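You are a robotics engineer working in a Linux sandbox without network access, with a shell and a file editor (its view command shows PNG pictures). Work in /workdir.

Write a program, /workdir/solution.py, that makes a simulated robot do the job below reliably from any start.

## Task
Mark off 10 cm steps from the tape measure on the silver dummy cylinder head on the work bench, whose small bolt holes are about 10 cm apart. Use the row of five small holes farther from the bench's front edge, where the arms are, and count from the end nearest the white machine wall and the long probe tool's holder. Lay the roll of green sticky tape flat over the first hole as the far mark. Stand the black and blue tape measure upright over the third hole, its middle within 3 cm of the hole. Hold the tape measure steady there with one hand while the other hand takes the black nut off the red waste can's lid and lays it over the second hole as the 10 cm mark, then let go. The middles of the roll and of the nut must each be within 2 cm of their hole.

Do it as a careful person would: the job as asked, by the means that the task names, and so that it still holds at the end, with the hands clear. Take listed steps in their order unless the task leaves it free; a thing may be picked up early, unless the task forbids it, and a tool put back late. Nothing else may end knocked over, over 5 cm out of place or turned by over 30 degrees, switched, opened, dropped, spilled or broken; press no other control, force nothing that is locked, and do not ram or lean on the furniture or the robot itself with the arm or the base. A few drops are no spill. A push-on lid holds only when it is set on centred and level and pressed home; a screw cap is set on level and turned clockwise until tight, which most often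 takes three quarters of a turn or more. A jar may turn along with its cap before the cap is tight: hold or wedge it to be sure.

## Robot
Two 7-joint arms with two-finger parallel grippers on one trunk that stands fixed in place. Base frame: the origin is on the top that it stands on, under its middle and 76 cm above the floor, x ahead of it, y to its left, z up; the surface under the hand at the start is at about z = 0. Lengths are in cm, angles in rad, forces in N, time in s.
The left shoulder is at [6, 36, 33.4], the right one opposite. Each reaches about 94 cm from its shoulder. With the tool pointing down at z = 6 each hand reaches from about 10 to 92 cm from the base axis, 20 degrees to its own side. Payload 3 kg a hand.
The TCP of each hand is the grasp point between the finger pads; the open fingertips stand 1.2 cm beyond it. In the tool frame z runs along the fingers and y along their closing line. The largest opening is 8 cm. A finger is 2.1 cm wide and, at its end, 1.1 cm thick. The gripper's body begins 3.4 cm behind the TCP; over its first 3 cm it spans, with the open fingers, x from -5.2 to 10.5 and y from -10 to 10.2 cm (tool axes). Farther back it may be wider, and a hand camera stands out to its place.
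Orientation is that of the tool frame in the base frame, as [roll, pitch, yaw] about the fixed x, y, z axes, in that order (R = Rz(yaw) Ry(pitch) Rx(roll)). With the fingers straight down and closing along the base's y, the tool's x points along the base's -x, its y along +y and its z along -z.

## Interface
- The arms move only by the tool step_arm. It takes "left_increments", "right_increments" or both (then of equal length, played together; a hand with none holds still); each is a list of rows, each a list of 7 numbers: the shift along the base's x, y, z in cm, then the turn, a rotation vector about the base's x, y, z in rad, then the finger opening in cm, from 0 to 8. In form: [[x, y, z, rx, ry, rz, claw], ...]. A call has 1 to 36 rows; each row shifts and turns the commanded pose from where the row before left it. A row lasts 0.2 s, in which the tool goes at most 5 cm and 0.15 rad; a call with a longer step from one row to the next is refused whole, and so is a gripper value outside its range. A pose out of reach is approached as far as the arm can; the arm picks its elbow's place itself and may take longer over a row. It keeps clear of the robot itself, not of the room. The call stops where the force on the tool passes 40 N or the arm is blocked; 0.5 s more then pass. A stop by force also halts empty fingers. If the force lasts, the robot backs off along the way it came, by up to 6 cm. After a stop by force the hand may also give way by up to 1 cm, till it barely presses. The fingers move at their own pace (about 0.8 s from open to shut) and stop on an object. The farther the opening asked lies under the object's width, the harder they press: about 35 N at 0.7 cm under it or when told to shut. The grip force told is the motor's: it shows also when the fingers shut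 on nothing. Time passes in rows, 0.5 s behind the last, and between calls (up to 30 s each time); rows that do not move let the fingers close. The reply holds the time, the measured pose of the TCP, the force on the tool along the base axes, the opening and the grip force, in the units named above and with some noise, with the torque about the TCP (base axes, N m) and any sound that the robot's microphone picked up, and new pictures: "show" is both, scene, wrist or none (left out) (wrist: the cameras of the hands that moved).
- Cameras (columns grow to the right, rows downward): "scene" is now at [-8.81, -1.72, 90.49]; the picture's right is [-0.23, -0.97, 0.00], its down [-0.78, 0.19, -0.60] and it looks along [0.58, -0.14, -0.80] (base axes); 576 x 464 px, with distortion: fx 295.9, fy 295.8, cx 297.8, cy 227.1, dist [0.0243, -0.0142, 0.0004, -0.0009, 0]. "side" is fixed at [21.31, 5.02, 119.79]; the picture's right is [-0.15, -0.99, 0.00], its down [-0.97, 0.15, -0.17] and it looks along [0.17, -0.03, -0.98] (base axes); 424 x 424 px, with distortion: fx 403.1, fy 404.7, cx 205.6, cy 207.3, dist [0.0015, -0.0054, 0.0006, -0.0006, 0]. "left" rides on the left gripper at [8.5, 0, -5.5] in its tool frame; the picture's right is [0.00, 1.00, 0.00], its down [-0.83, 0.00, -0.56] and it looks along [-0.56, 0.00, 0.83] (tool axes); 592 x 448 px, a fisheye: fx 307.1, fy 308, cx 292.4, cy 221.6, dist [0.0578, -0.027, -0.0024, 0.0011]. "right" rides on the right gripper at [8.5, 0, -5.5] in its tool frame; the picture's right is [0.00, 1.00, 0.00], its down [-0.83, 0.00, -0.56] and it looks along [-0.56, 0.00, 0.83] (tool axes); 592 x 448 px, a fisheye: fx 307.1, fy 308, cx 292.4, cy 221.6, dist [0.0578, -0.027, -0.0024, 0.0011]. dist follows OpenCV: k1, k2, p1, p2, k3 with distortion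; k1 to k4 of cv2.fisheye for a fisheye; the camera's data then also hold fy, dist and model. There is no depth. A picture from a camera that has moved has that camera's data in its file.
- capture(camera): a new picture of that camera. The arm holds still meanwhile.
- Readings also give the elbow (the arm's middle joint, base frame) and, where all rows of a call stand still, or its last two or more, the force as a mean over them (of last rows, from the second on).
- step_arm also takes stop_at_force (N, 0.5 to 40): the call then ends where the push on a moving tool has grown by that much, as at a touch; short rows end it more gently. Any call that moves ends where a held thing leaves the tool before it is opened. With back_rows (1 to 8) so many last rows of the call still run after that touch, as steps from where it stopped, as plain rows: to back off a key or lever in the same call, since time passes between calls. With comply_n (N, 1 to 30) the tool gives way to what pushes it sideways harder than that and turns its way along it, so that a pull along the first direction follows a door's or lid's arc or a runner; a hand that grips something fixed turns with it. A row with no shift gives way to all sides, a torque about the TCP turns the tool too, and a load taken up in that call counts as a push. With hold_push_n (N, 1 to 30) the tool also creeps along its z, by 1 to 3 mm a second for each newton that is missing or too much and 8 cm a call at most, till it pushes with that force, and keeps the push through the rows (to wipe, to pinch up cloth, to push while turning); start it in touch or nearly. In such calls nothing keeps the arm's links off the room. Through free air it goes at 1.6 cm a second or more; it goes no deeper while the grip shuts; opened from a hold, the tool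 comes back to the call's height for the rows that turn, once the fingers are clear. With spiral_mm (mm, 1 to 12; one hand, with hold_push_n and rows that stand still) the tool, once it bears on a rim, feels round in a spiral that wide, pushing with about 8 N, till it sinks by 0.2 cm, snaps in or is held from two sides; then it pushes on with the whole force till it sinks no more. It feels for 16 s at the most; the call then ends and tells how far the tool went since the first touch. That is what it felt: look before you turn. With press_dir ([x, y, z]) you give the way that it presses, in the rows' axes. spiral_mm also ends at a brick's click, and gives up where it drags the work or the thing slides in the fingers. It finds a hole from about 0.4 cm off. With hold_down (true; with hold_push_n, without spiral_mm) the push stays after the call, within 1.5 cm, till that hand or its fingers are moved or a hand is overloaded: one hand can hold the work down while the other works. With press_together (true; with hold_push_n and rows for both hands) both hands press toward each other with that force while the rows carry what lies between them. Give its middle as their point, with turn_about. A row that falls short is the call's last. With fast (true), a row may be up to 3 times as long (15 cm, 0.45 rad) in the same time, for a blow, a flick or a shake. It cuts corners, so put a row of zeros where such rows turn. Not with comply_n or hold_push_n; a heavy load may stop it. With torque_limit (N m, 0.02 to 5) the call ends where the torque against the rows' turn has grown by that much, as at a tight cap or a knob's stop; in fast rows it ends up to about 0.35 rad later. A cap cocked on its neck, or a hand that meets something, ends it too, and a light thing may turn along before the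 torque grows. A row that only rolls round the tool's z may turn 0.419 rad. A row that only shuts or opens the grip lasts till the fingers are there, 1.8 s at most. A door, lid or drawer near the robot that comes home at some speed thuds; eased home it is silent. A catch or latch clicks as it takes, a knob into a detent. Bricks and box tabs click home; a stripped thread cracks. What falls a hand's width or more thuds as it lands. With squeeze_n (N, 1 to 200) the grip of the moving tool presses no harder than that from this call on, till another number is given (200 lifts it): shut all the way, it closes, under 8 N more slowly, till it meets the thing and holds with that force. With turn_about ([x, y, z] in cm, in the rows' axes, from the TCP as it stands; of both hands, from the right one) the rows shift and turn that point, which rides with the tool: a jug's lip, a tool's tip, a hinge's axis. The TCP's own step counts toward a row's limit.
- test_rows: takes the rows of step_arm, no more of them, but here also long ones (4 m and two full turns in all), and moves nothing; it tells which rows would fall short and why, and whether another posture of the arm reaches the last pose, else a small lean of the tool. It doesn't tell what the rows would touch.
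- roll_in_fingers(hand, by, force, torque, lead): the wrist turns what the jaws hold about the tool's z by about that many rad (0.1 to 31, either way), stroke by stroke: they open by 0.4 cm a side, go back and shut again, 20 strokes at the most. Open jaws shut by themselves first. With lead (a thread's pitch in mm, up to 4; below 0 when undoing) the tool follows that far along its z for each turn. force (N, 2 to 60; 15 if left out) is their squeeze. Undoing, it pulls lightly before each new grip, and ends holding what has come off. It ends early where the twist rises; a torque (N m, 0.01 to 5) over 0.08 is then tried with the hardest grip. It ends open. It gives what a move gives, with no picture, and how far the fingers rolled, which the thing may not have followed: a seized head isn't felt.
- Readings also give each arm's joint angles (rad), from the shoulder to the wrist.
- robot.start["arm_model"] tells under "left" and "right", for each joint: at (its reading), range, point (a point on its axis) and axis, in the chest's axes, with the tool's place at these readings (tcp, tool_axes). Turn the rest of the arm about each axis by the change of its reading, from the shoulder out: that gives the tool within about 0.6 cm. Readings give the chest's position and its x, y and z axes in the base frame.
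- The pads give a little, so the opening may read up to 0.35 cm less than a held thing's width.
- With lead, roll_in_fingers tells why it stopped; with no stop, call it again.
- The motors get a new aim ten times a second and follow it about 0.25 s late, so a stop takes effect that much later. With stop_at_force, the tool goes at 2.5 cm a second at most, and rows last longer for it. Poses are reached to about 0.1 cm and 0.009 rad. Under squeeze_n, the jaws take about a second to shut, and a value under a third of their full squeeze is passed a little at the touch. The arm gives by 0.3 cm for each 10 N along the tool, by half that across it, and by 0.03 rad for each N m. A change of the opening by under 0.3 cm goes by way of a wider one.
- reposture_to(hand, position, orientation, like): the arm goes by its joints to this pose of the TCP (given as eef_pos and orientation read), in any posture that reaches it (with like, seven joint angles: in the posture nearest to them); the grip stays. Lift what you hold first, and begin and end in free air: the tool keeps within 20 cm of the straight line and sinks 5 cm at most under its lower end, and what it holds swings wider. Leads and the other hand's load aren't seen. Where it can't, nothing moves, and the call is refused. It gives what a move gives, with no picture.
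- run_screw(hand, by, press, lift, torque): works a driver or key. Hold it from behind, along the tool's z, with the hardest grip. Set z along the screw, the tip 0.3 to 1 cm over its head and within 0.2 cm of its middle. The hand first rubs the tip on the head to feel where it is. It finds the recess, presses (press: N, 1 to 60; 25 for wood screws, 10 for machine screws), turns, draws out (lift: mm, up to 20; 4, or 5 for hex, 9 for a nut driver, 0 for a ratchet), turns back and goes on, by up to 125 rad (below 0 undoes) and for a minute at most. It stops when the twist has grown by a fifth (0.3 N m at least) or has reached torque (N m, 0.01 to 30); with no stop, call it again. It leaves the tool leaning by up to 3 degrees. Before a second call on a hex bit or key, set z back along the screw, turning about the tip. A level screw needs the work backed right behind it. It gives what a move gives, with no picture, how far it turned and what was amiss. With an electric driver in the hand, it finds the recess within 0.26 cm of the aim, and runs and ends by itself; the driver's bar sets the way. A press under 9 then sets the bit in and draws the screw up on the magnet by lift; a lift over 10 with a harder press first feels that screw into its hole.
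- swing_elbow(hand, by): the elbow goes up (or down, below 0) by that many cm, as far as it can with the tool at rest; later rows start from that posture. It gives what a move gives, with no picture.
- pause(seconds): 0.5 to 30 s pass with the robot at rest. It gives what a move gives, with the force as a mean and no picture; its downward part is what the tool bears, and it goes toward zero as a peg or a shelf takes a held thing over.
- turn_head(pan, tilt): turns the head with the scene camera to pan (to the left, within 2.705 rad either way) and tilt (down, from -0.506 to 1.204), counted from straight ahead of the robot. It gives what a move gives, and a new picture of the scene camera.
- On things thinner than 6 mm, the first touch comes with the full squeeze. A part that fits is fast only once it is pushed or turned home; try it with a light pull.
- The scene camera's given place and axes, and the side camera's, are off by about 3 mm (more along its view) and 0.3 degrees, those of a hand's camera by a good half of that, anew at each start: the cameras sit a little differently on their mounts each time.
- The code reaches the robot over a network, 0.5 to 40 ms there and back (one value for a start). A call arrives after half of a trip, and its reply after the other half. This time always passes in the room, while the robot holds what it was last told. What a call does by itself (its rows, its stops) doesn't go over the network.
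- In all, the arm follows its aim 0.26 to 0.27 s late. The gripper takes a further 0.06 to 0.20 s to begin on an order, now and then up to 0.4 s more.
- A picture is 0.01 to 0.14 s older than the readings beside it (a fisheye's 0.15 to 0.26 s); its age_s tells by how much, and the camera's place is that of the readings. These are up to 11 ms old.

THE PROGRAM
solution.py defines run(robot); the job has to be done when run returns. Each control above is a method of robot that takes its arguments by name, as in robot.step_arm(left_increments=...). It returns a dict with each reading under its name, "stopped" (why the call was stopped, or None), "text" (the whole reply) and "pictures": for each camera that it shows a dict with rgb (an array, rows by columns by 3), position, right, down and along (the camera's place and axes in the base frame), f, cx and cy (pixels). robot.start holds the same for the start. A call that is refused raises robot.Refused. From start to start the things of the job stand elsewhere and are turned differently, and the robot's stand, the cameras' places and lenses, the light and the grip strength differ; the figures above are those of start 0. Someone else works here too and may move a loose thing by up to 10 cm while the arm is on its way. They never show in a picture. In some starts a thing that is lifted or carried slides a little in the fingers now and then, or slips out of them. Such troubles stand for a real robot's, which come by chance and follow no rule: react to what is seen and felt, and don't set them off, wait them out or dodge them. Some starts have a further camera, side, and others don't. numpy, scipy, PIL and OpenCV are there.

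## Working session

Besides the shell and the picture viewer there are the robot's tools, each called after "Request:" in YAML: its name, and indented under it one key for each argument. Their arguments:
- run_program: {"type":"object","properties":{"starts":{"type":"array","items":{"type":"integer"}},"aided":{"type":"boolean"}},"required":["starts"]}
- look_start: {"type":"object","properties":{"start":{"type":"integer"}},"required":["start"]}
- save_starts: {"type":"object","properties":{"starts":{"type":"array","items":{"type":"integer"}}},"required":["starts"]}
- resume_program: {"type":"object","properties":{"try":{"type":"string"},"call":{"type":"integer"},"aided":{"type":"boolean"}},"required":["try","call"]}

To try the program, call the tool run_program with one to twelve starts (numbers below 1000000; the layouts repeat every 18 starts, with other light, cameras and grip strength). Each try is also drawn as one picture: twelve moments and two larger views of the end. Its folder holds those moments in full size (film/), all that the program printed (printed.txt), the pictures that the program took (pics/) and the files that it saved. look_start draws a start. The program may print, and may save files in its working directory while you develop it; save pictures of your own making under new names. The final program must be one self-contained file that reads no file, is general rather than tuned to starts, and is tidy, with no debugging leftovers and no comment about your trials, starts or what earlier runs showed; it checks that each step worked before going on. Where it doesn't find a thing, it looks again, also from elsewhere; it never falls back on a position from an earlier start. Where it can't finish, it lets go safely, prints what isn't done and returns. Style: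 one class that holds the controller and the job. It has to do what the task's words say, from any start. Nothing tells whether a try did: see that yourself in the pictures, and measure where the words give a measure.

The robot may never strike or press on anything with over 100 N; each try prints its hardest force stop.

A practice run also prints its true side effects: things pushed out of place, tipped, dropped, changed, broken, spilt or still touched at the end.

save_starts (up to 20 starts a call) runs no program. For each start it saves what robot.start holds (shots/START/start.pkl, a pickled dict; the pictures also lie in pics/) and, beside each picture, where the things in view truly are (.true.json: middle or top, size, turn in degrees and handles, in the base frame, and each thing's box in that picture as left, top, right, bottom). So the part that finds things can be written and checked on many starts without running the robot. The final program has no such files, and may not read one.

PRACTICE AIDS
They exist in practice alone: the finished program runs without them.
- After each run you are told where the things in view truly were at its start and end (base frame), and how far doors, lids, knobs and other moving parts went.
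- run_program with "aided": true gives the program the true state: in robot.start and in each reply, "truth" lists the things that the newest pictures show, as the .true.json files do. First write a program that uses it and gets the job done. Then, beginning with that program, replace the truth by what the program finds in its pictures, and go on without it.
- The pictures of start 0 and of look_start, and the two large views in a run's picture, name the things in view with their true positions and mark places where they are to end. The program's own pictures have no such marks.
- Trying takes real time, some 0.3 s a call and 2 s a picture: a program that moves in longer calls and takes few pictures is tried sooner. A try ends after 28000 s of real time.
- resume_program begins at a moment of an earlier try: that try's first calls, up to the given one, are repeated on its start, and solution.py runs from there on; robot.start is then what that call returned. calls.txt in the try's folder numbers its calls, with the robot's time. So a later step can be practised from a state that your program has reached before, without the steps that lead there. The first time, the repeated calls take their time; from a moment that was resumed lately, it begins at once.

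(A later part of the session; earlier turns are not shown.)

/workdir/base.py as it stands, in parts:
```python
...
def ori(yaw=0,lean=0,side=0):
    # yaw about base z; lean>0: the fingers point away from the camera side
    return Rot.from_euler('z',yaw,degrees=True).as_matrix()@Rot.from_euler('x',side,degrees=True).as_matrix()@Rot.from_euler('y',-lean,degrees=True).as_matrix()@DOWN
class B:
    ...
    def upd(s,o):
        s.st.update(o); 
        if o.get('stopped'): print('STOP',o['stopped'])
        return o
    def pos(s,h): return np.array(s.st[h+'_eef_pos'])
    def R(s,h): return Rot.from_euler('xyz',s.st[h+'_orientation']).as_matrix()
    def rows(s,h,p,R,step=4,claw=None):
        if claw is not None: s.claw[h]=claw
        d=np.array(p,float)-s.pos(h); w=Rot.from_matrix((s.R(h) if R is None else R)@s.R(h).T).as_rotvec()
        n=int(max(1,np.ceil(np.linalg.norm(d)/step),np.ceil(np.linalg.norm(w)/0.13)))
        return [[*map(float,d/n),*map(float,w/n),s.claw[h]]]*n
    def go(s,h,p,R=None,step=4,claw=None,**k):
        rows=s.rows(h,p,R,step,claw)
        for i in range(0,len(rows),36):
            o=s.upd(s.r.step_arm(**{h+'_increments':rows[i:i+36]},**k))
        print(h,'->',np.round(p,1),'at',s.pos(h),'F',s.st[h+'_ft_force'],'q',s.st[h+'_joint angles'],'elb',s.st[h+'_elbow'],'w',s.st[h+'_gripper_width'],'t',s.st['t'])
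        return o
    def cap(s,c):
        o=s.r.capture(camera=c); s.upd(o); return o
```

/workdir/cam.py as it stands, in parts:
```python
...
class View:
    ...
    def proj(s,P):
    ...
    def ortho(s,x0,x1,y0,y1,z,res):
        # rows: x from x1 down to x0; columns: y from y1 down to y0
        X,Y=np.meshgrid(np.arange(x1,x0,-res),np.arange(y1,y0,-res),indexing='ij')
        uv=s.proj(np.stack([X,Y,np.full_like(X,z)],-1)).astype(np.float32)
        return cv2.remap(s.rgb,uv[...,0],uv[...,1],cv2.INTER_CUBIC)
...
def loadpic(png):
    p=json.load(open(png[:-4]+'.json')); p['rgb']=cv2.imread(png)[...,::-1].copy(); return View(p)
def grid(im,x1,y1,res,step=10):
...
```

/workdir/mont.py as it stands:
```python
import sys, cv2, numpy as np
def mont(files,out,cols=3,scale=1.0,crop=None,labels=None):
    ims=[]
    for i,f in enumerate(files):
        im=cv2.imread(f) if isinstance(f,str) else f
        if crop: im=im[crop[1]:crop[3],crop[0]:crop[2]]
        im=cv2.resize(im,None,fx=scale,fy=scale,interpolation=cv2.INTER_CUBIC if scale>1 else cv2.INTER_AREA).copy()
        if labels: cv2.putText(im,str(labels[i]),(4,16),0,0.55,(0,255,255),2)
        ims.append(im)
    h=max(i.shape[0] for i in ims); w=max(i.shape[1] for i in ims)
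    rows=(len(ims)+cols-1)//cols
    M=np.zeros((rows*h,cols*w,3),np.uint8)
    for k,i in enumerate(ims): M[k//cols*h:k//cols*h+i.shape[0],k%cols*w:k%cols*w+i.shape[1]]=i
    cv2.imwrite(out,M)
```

View /workdir/v/a.png

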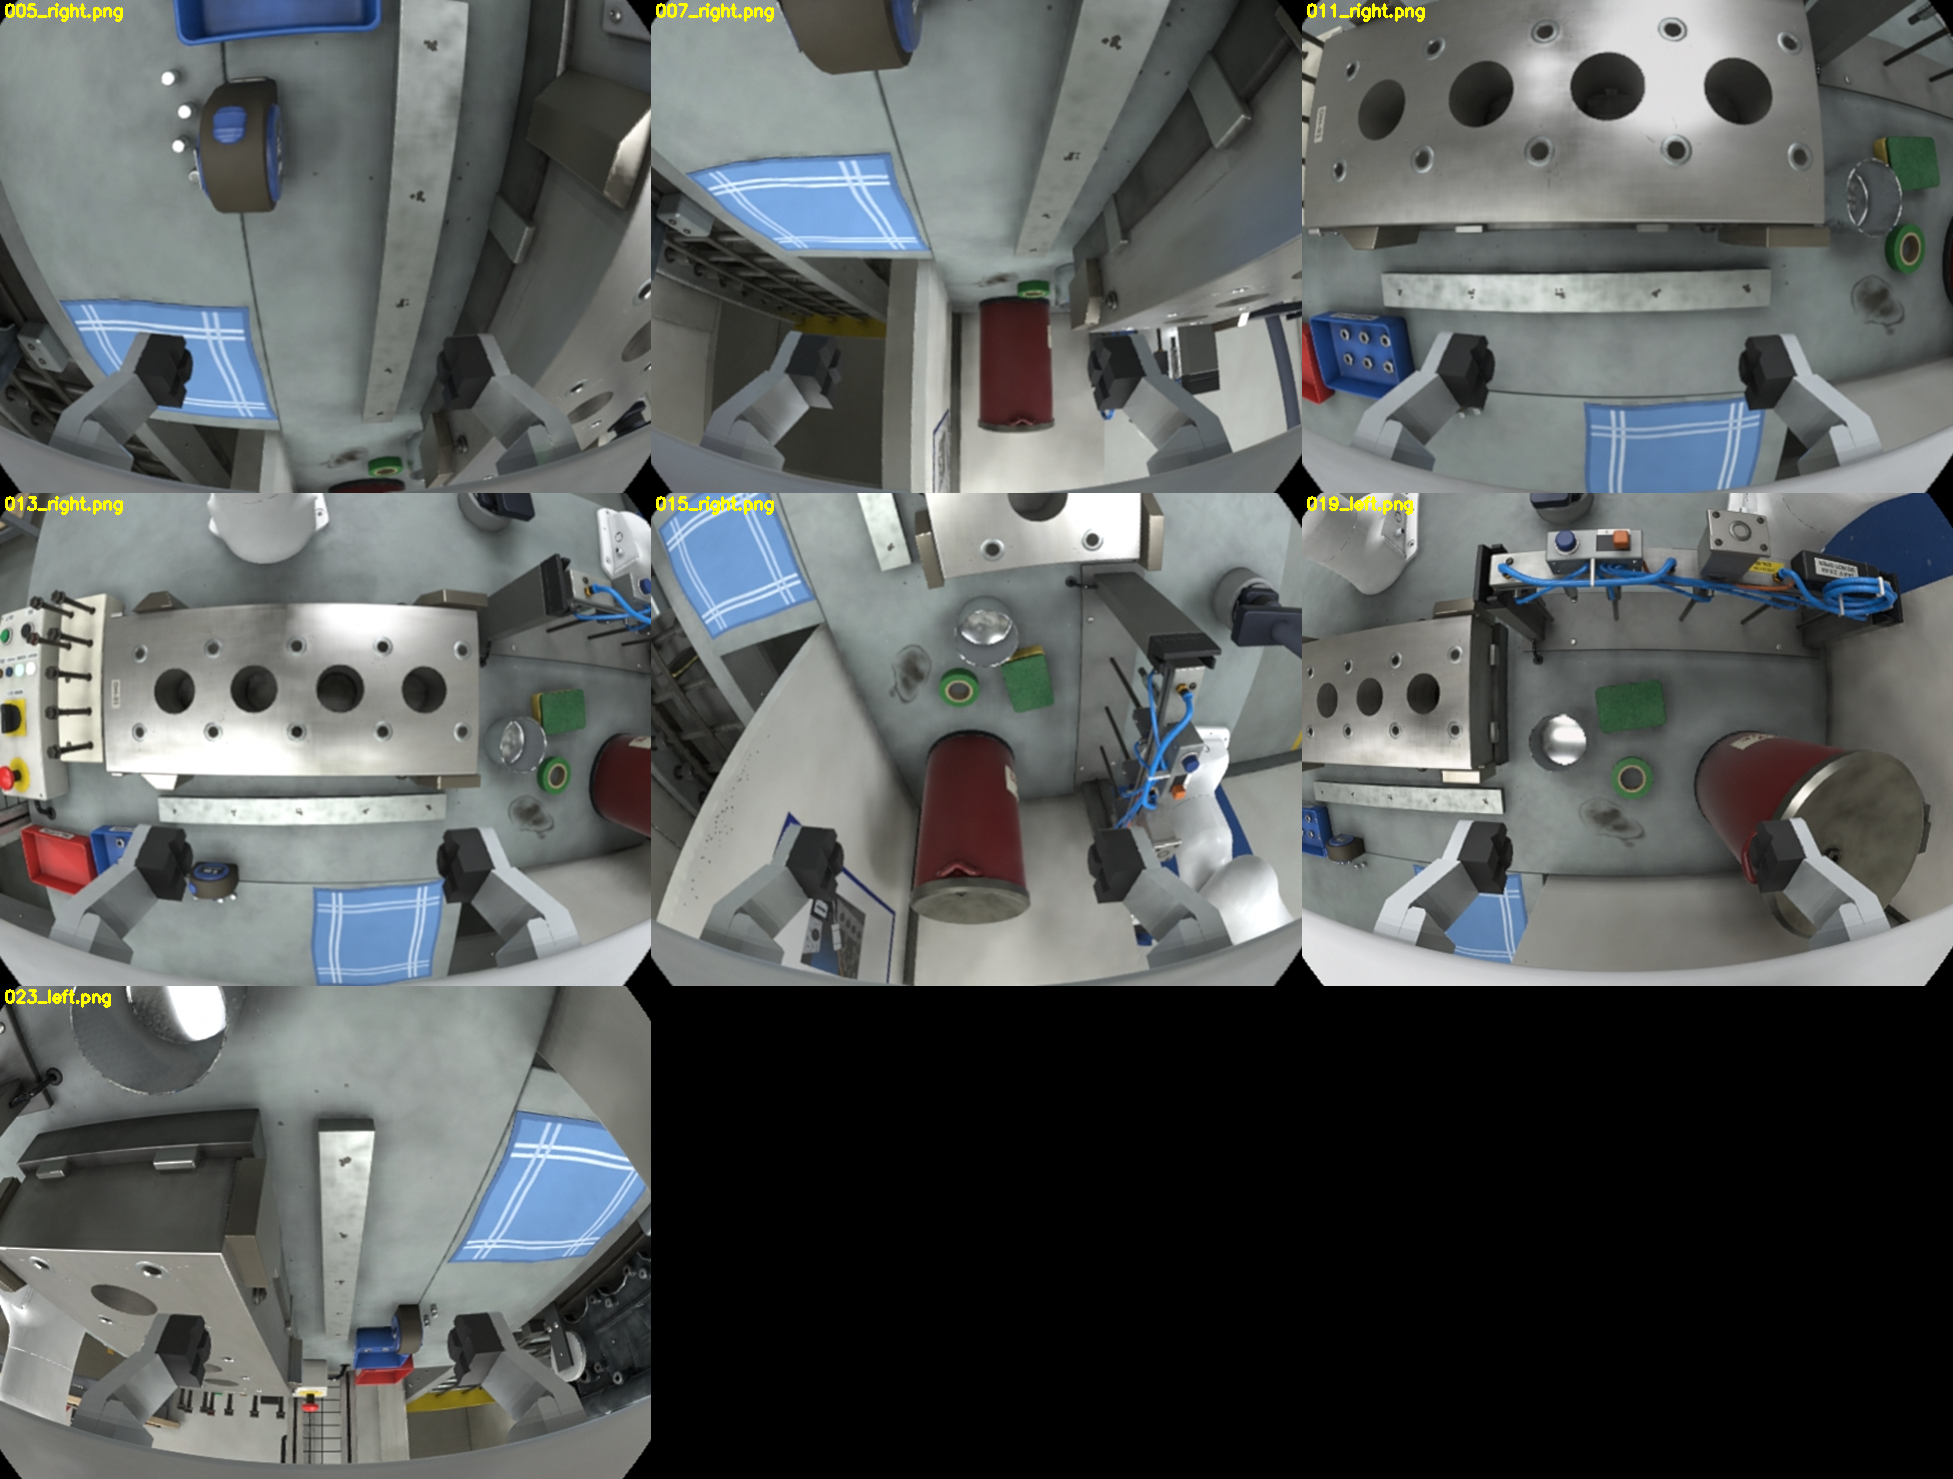

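```bash
cd /workdir; cat > t4.py <<'E'
from cam import *; from mont import *
D='runs/003_start17/pics/'
boxes=[(23,42.8,-55.1,-9.3,0,12.7),(42.8,44.8,-15,-8.3,0,12.2),(42.8,44.8,-52,-44,0,11),(21.2,23,-15,-8.3,0,12.2),(17.5,26.5,-5.5,42,0,1),(18.5,25.5,-5,-2,0,25),(20.2,26,-2.7,39.7,13.6,29.1),(18.5,25.5,39,42,0,25),(63,100,-3.6,44.3,-5,54),(20,63,44.3,50,0,70),(53,64,-65,-50,0,4.5),(48,52,-53,-9,0,1.6),(20,45,-66,-57,0,15)]
def draw(v,k=1.5):
    im=cv2.resize(v.rgb,None,fx=k,fy=k)
    def line(P):
        P=P[((P-v.pos)@v.R[2])/np.linalg.norm(P-v.pos,axis=1)>0.35]
        if len(P)>1: cv2.polylines(im,[((v.proj(P)+.5)*k).astype(np.int32)],False,(255,255,0),1)
    for x0,x1,y0,y1,z0,z1 in boxes:
        c=np.array([[x,y,z] for x in(x0,x1) for y in(y0,y1) for z in(z0,z1)],float)
        for i in range(8):
            for b in(1,2,4):
                if not i&b: line(np.linspace(c[i],c[i|b],25))
    an=np.linspace(0,6.29,40)
    for x,y,r,z in[(47,29.7,8.3,0),(47,29.7,8.7,26),(40,1,4,6),(40,1,4,0)]: line(np.c_[x+r*np.cos(an),y+r*np.sin(an),an*0+z])
    return im[...,::-1]
mont([draw(loadpic(D+f+'.png')) for f in('005_right','015_right','019_left','023_left')],'v/a.png',2)
v=loadpic(D+'013_right.png')
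mont([grid(v.ortho(18,50,-68,0,12.7,0.05),50,0,0.05,5)[...,::-1]],'v/b.png',1)
E
python3 t4.py
```

```text
(no output)
```

View /workdir/v/a.png

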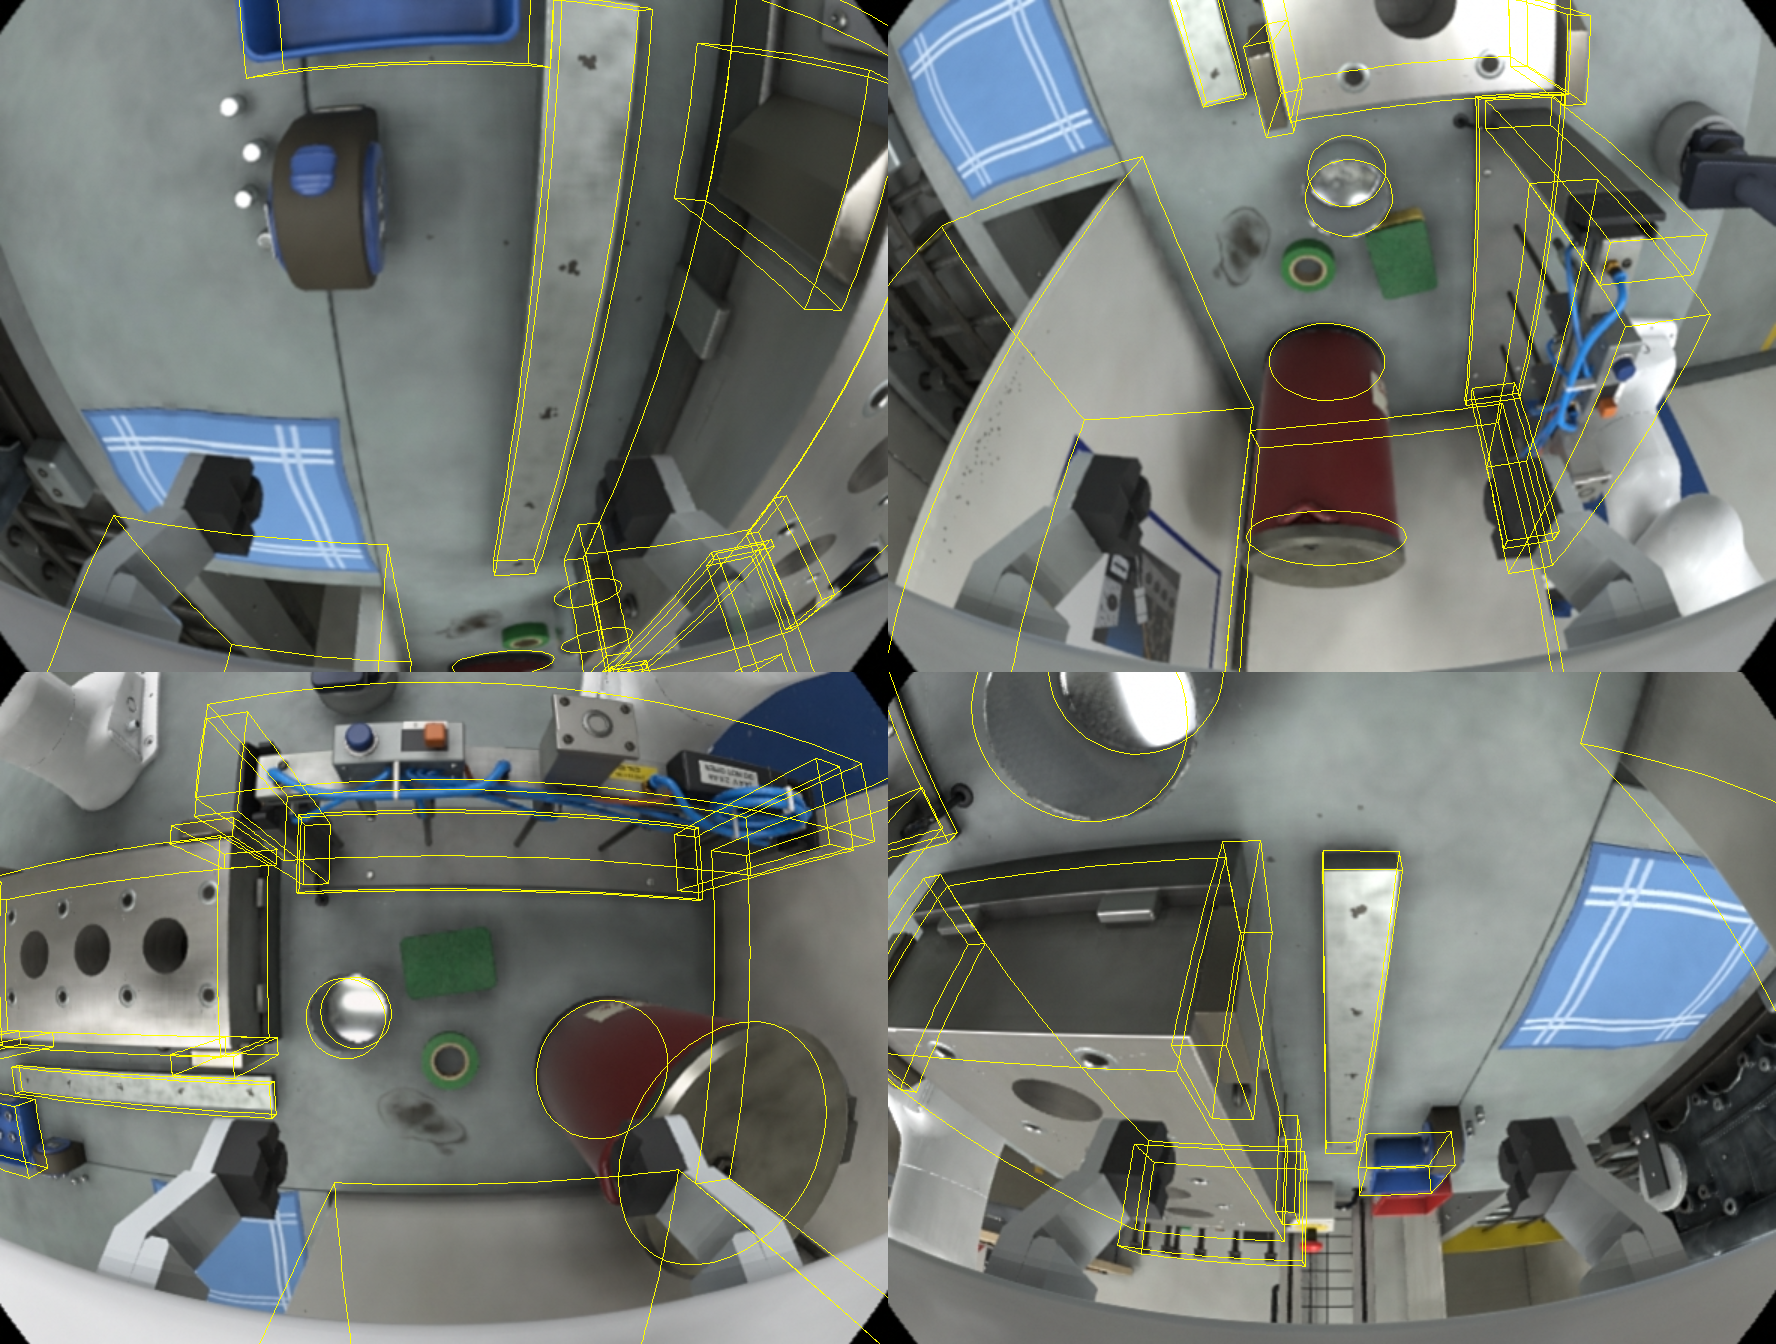

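View /workdir/v/b.png

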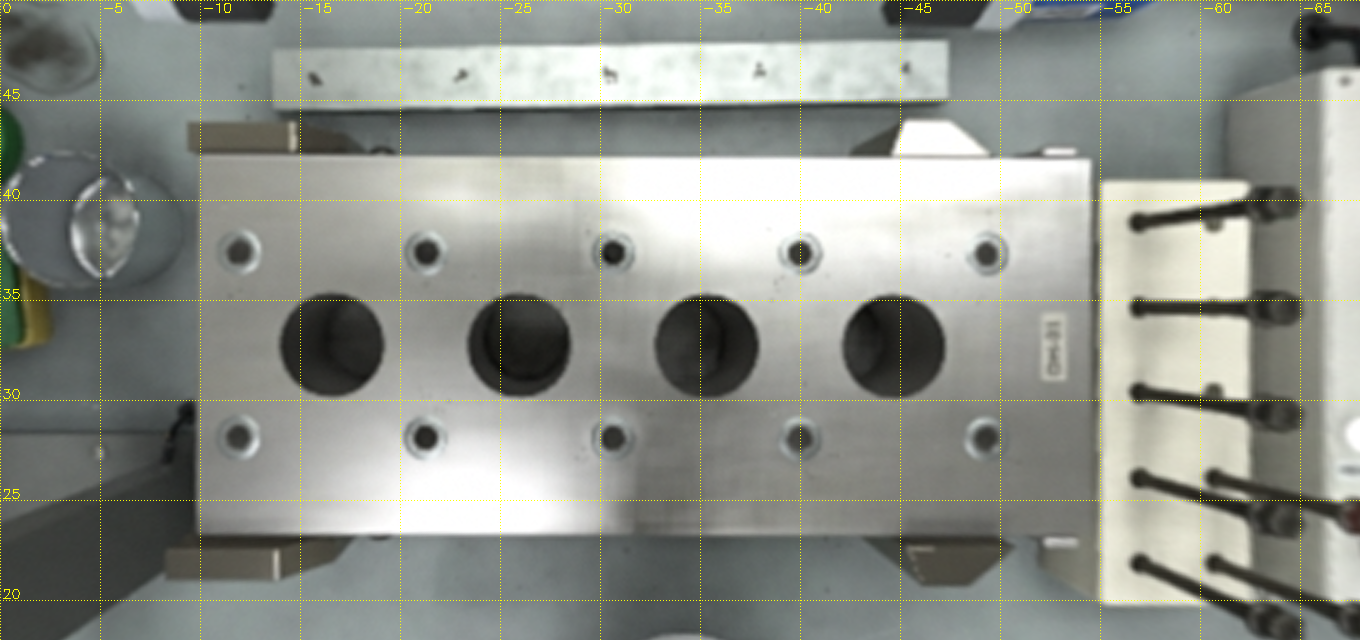

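```bash
cd /workdir; cat > t5.py <<'E'
from cam import *; from mont import *
from scipy import ndimage as ni
D='runs/003_start17/pics/'
def holes(v,z):
    res=0.05; im=v.ortho(20,45,-55,-5,z,res); g=cv2.GaussianBlur(im.mean(2).astype(np.float32),(0,0),2)
    out=[]
    for k in range(5):
      for x in(37.5,28):
        y=-11.4-9.55*k; r=int((45-x)/res); c=int((-5-y)/res); p=g[r-30:r+30,c-30:c+30]
        if p.min()<1: out.append([np.nan]*2); continue
        m=p<(p.min()+np.median(p))/2; a=ni.center_of_mass(m); out.append([45-(r-30+a[0])*res,-5-(c-30+a[1])*res])
    return np.array(out)
A,Bv,C=loadpic(D+'011_right.png'),loadpic(D+'013_right.png'),loadpic(D+'019_left.png')
for z in(11.5,11.8,12,12.2,12.5):
    a,b,c=holes(A,z),holes(Bv,z),holes(C,z); print(z,np.nanmean(abs(a-b),0),np.nanmean(abs(c-b)[:6],0),np.diff(b[::2,1]),np.diff(a[::2,1]))
print(holes(Bv,12))
D='runs/002_start0/pics/'
ims=[]
for f in('002_left','022_left','025_left','000_scene'):
    v=loadpic(D+f+'.png'); ims.append(grid(v.ortho(33,57,20,46,26.8,0.05),57,46,0.05,2)[...,::-1])
mont(ims,'v/a.png',4)
E
python3 t5.py
```

```text
11.5 [0.14090323 0.02685929] [0.10401435 0.72447687] [-9.67939772 -9.63748431 -9.68409367 -9.65099761] [-9.68236893 -9.69469499 -9.67682279 -9.59540257]
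11.8 [0.24386003 0.07353798] [0.10256686 1.00650209] [-9.59152998 -9.56349401 -9.60601316 -9.57531546] [-9.55233491 -9.56645067 -9.55701203 -9.47071232]
12 [0.31386965 0.11752858] [0.10172591 1.16974513] [-9.54568002 -9.50537887 -9.55930651 -9.52185501] [-9.4698315  -9.4891133  -9.47559524 -9.39139072]
12.2 [0.38473061 0.16472785] [0.10439675 1.30847767] [-9.50093252 -9.45607981 -9.50968979 -9.46829778] [-9.39306901 -9.39979111 -9.38744247 -9.31834114]
12.5 [0.48611365 0.23283643] [0.10791218 1.49226489] [-9.42186931 -9.38085019 -9.42425366 -9.3925215 ] [-9.27082258 -9.27949573 -9.26823028 -9.19016404]
[[ 37.43916309 -11.61287554]
 [ 28.02997658 -11.5559719 ]
 [ 37.40444444 -21.15855556]
 [ 28.02578288 -21.10929019]
 [ 37.3765808  -30.66393443]
 [ 27.95254237 -30.70317797]
 [ 37.35266525 -40.22324094]
 [ 27.91470588 -40.23235294]
 [ 37.295629   -49.74509595]
 [ 27.94695122 -49.71414634]]
```

View /workdir/v/a.png

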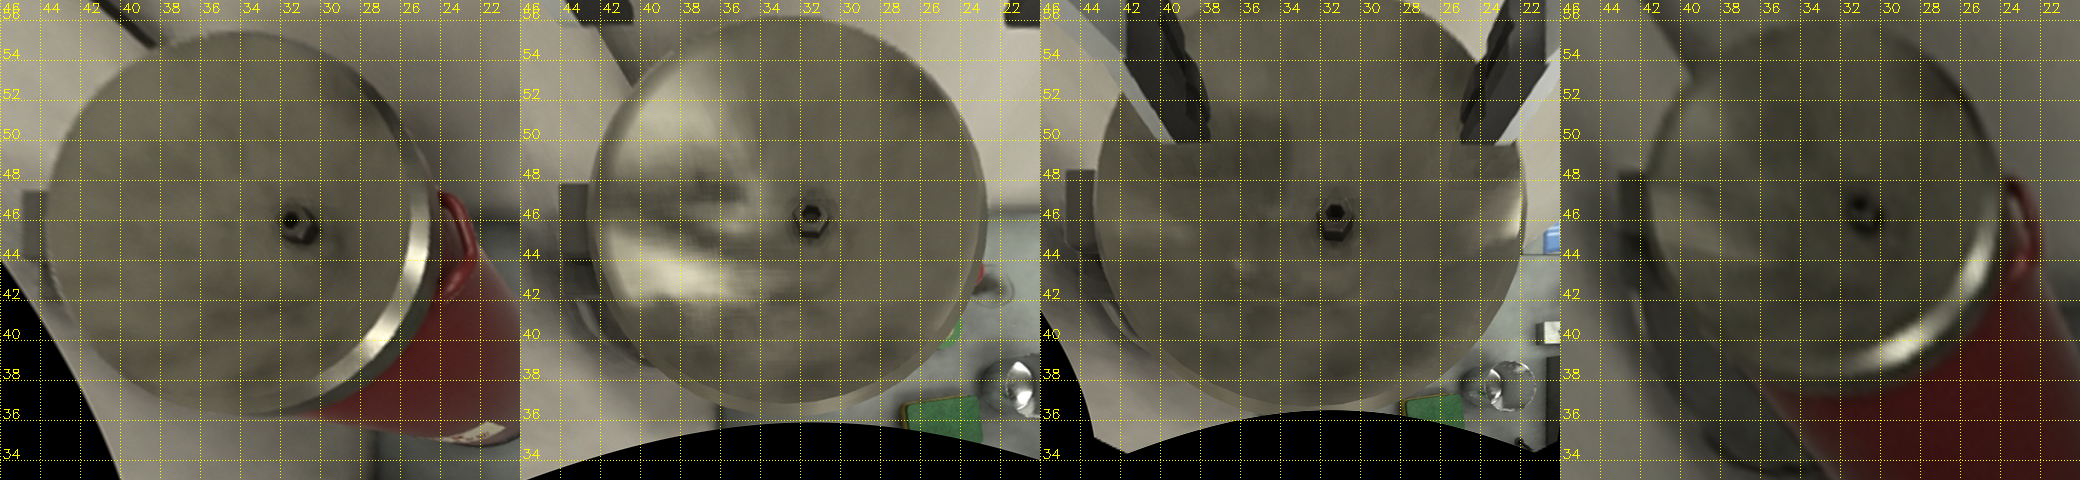

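```bash
cd /workdir; cat base.py > solution.py; cat >> solution.py <<'E'
def run(robot):
    b=B(robot)
    def settle(): b.upd(robot.pause(seconds=0.6))
    def touch(h,n=36,st=0.12):
        o=b.upd(robot.step_arm(**{h+'_increments':[[0,0,-st,0,0,0,b.claw[h]]]*n},stop_at_force=2.5))
        print('  TOUCH',b.pos(h),'tip z',round(b.pos(h)[2]-1.2,2),o[h+'_ft_force'],o['stopped'])
        return o
    b.go('left',[45,32.7,36],ori(),claw=0)
    for i,(dx,dy) in enumerate([(-1.5,1.5),(-3,0),(-4.5,0),(-6,0),(-7.8,0),(4.5,0)]):
        b.go('left',[45+dx,32.7+dy,33],ori(-90)); settle()
        b.go('left',[45+dx,32.7+dy,31],ori(-90)); settle()
        o=touch('left')
        if i==0: print(o['text'])
        b.go('left',[45+dx,32.7+dy,33],ori(-90))
    b.go('left',[42,5,38],ori(-90))
    b.go('left',[37.5,-16,20],ori(-90))
    b.go('left',[39,-16,15],ori(-90)); settle()
    touch('left')
    b.go('left',[37.5,-21,16],ori(-90))
    b.go('left',[37.5,-21,13.6],ori(-90)); settle()
    touch('left',10)
    b.go('left',[37.5,-10,25],ori(-90,5))
    b.go('right',[37.5,-35,30],ori(90,20))
    b.go('right',[37.5,-30.5,17],ori(90,20),claw=3.2); settle()
    b.go('left',[37.5,-19,22],ori(-90,5),claw=1.6); settle()
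    print(robot.test_rows(left_increments=b.rows('left',[37.5,-21,13.6],None,1))['text'])
    b.go('left',[37.5,-21,13.6],ori(-90,5),step=1); settle()
    print(b.st['text'])
    b.cap('scene');b.cap('left');b.cap('right')
    b.go('left',[37.5,-15,22],ori(-90,5),step=1)
    b.go('left',[37.5,-5,32],ori(-90,5))
    b.go('right',[37.5,-35,30],ori(90,20))
    b.go('right',[44,-16,22],ori(0,20)); settle()
    b.cap('right')
E
```

```text
(no output)
```

Request:
run_program:
  starts: [0]

```text
start 0: the program ran to its end; ended at 95 s after 64 calls; force stops 0; side effects: none; picture: runs/004_start0/film.png
truly, at the start (base frame, cm): insulating tape middle [46.1, 14.3, 1.0], turned -45.0 degrees; dummy head on the bench middle [33.0, -31.7, 8.3], turned -90.0 degrees; tape measure middle [55.8, -15.9, 3.3], turned -90.0 degrees; black nut middle [46.1, 31.4, 26.4], turned -65.0 degrees; waste can lid middle [45.0, 32.7, 27.5], turned to -0.0 degrees (shut 0.0, open 98.0); red waste can middle [45.0, 33.2, 13.7], turned -90.0 degrees; probe tool slide switch middle [21.8, 9.7, 25.6], slid to 0.0 (shut 0.0, open 1.2); probe tool zero button middle [21.8, 5.3, 25.6], slid to -0.0 (shut 0.0, open 0.4); multi-probe tool middle [23.1, 18.5, 21.4], turned -90.0 degrees; right seat foot middle [22.0, 4.1, 13.0], slid to -0.0 (shut 0.0, open 0.3); steel oil pot middle [38.0, 4.0, 3.0], turned -90.0 degrees
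truly, at the end (base frame, cm): insulating tape middle [46.1, 14.3, 1.0], turned -45.0 degrees; dummy head on the bench middle [33.0, -31.7, 8.3], turned -90.0 degrees; tape measure middle [55.8, -15.9, 3.3], turned -90.0 degrees; black nut middle [46.1, 31.4, 26.4], turned -65.0 degrees; probe tool zero button middle [21.8, 5.3, 25.6], slid to -0.0 (shut 0.0, open 0.4); probe tool slide switch middle [21.8, 9.7, 25.6], slid to 0.0 (shut 0.0, open 1.2); setting bar middle [48.0, -28.0, 0.8], turned -89.0 degrees; fifth probe middle [22.0, -0.7, 8.5], slid to -0.0 (shut 0.0, open 1.4); steel oil pot middle [38.0, 4.0, 3.0], turned -90.0 degrees; multi-probe tool middle [23.1, 18.5, 21.4], turned -90.0 degrees; fourth probe middle [22.0, 8.9, 8.5], slid to -0.0 (shut 0.0, open 1.4); sponge middle [33.0, 14.0, 1.6]; third probe middle [22.0, 18.5, 8.5], slid to -0.0 (shut 0.0, open 1.4); steel dowel middle [63.0, -39.0, 0.6], turned -90.0 degrees; blue rag middle [74.2, -18.2, 0.1]; waste can lid middle [45.0, 32.7, 27.5], turned to -0.0 degrees (shut 0.0, open 98.0)
truly, parts that move: waste can lid turns from 0 (shut) to 98 (open) degrees: -0 at the start, -0 to -0 on the way, -0 at the end; probe tool slide switch slides from 0 (shut) to 12 (open) mm: 0 at the start, 0 to 0 on the way, 0 at the end; probe tool zero button slides from 0 (shut) to 4 (open) mm: -0 at the start, -0 to -0 on the way, -0 at the end; right seat foot slides from 0 (shut) to 3 (open) mm: -0 at the start, -0 to -0 on the way, -0 at the end; second probe slides from 0 (shut) to 14 (open) mm: -0 at the start, -0 to -0 on the way, -0 at the end; first probe slides from 0 (shut) to 14 (open) mm: -0 at the start, -0 to -0 on the way, -0 at the end; third probe slides from 0 (shut) to 14 (open)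 mm: -0 at the start, -0 to -0 on the way, -0 at the end; fourth probe slides from 0 (shut) to 14 (open) mm: -0 at the start, -0 to -0 on the way, -0 at the end
tool changed by as much as was asked; the commanded pose now lies on the row's line, as far along as the tool got
left -> [ 37.5 -10.   25. ] at [37.49 -9.99 25.02] F [-0.1, 0.5, 0.1] q [0.759, 0.094, 0.204, 2.197, 0.042, 0.778, -0.637] elb [13.13, 27.18, 64.04] w 0.01 t 73.9
right -> [ 37.5 -35.   30. ] at [ 37.44 -35.05  30.03] F [-0.1, -1.3, 0.6] q [0.363, -0.792, -0.506, 2.819, -0.002, 1.047, -1.583] elb [-8.56, -45.9, 60.7] w 8.0 t 77.2
right -> [ 37.5 -30.5  17. ] at [ 37.45 -30.51  17.08] F [-0.4, 0.4, 0.4] q [0.597, -0.457, -0.63, 2.983, 0.159, 0.538, -1.684] elb [1.97, -44.55, 64.64] w 3.19 t 78.5
left -> [ 37.5 -19.   22. ] at [ 37.52 -19.05  21.98] F [-0.6, 0.0, -0.2] q [0.831, 0.354, 0.227, 1.923, -0.049, 0.803, -0.496] elb [17.12, 21.15, 60.39] w 1.59 t 80.7
every row is in reach
left -> [ 37.5 -21.   13.6] at [ 37.45 -21.03  13.56] F [0.2, -0.2, 0.5] q [0.864, 0.538, 0.209, 1.881, -0.101, 0.66, -0.452] elb [19.57, 17.31, 56.75] w 1.59 t 84.2
t: 85.3
left_eef_pos: [37.45, -21.03, 13.6]
left_orientation: [-3.141, 0.087, 1.571]
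left_ft_force: [0.2, 0.1, 0.6]
left_mean force: [0.0, 0.02, -0.03]
left_torque: [-0.01, -0.02, -0.02]
left_gripper_width: 1.59
left_grip_force: 0.2
left_joint angles: [0.864, 0.536, 0.209, 1.883, -0.101, 0.66, -0.452]
left_elbow: [19.55, 17.62, 56.53]
right_eef_pos: [37.43, -30.52, 17.07]
right_orientation: [3.138, 0.344, -1.576]
right_ft_force: [-0.3, 0.2, -0.3]
right_mean force: [-0.16, 0.31, 0.16]
right_torque: [-0.04, 0.03, 0.01]
right_gripper_width: 3.19
right_grip_force: 0.1
right_joint angles: [0.595, -0.459, -0.628, 2.985, 0.159, 0.538, -1.684]
right_elbow: [1.97, -44.55, 64.64]
chest position: [-0.0, -0.01, 33.41]
chest axes: [[1.0, 0.0, 0.0], [0.0, 1.0, 0.0], [0.0, 0.0, 1.0]]
head pan, tilt: [-0.236, 0.929]
hardest press of base, trunk or arm so far: 75 N
stops so far: 10
left -> [ 37.5 -15.   22. ] at [ 37.47 -14.93  21.89] F [-0.7, -0.3, 0.6] q [0.77, 0.258, 0.246, 2.07, -0.023, 0.749, -0.548] elb [15.98, 23.55, 61.8] w 1.59 t 88.1
left -> [37.5 -5.  32. ] at [37.53 -4.86 32.07] F [0.3, 1.0, 0.4] q [0.677, -0.119, 0.216, 2.251, 0.099, 0.937, -0.733] elb [8.25, 31.79, 65.76] w 1.59 t 89.4
right -> [ 37.5 -35.   30. ] at [ 37.6  -35.17  29.96] F [0.7, -0.2, 0.2] q [0.367, -0.782, -0.511, 2.813, 0.0, 1.047, -1.585] elb [-8.64, -45.62, 61.06] w 3.19 t 90.9
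right -> [ 44 -16  22] at [ 43.98 -15.97  21.9 ] F [-4.0, -6.8, 0.3] q [0.0, -0.298, 0.545, 2.808, -0.03, 0.279, 0.572] elb [3.64, -31.66, 65.66] w 3.19 t 94.3
```

```bash
cd /workdir; grep -n -E "TOUCH|STOP|hardest" runs/004_start0/printed.txt | cut -c1-260; sed -n 8,32p runs/004_start0/printed.txt | cut -c1-300 | grep -v -E "joint|elbow|chest|right_|torque"; python3 -c "
from mont import *; import glob
f=sorted(glob.glob('runs/004_start0/pics/*.png')); f=[x for x in f if '000_' not in x]
mont(f,'v/a.png',2,1.2,labels=[x.split('/')[-1] for x in f])"
```

```text
2:STOP stopped in row 10 (left hand): the arm was blocked (forearm on something outside); the commanded pose is now the measured one
4:STOP stopped in row 2 (left hand): the arm was blocked (forearm on something outside); the commanded pose is now the measured one
6:STOP stopped in row 8 (left hand): the arm was blocked (forearm on something outside); the commanded pose is now the measured one
7:  TOUCH [44.22 33.2  33.61] tip z 32.41 [0.3, -0.1, -0.3] stopped in row 8 (left hand): the arm was blocked (forearm on something outside); the commanded pose is now the measured one
30:hardest press of base, trunk or arm so far: 44 N
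33:STOP stopped in row 2 (left hand): the arm was blocked (forearm on something outside); the commanded pose is now the measured one
35:STOP stopped in row 3 (left hand): the arm was blocked; the commanded pose is now the measured one
37:STOP stopped in row 2 (left hand): the arm was blocked (forearm on something outside); the commanded pose is now the measured one
39:STOP stopped in row 7 (left hand): the arm was blocked (forearm on something outside); the commanded pose is now the measured one
40:  TOUCH [42.42 31.83 32.55] tip z 31.35 [-0.4, -0.6, 0.7] stopped in row 7 (left hand): the arm was blocked (forearm on something outside); the commanded pose is now the measured one
44:STOP stopped in row 19 (left hand): the force on the tool changed by as much as was asked; the commanded pose now lies on the row's line, as far along as the tool got
45:  TOUCH [40.49 32.68 28.94] tip z 27.74 [0.0, 0.2, -0.3] stopped in row 19 (left hand): the force on the tool changed by as much as was asked; the commanded pose now lies on the row's line, as far along as the tool got
49:STOP stopped in row 12 (left hand): the force on the tool changed by as much as was asked; the commanded pose now lies on the row's line, as far along as the tool got
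50:  TOUCH [38.95 32.73 29.79] tip z 28.59 [1.5, -0.4, 0.8] stopped in row 12 (left hand): the force on the tool changed by as much as was asked; the commanded pose now lies on the row's line, as far along as the tool got
54:STOP stopped in row 11 (left hand): the force on the tool changed by as much as was asked; the commanded pose now lies on the row's line, as far along as the tool got
55:  TOUCH [37.27 32.68 29.94] tip z 28.74 [0.3, 0.3, 0.9] stopped in row 11 (left hand): the force on the tool changed by as much as was asked; the commanded pose now lies on the row's line, as far along as the tool got
57:STOP stopped in row 4 (left hand): the arm was blocked (forearm on something outside); the commanded pose is now the measured one
59:STOP stopped in row 2 (left hand): the arm was blocked (forearm on something outside); the commanded pose is now the measured one
61:  TOUCH [41.51 30.99 28.79] tip z 27.59 [-0.5, -0.2, -0.1] None
62:STOP stopped in row 2 (left hand): the arm was blocked (forearm on something outside); the commanded pose is now the measured one
67:STOP stopped in row 23 (left hand): the force on the tool changed by as much as was asked; the commanded pose now lies on the row's line, as far along as the tool got
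68:  TOUCH [ 38.97 -16.    12.61] tip z 11.41 [-0.9, 0.4, 0.5] stopped in row 23 (left hand): the force on the tool changed by as much as was asked; the commanded pose now lies on the row's line, as far along as the tool got
71:STOP stopped in row 10 (left hand): the force on the tool changed by as much as was asked; the commanded pose now lies on the row's line, as far along as the tool got
72:  TOUCH [ 37.59 -21.    12.62] tip z 11.42 [-1.0, 0.1, 1.3] stopped in row 10 (left hand): the force on the tool changed by as much as was asked; the commanded pose now lies on the row's line, as far along as the tool got
101:hardest press of base, trunk or arm so far: 75 N
t: 9.3
left_eef_pos: [44.22, 33.2, 33.61]
left_orientation: [3.118, 0.0, 2.047]
left_ft_force: [0.3, -0.1, -0.3]
left_gripper_width: 0.01
left_grip_force: 26.8
the left forearm leant on something, up to 44 N
head pan, tilt: [-0.236, 0.929]
hardest press of base, trunk or arm so far: 44 N
stops so far: 3
stopped in row 8 (left hand): the arm was blocked (forearm on something outside); the commanded pose is now the measured one
```

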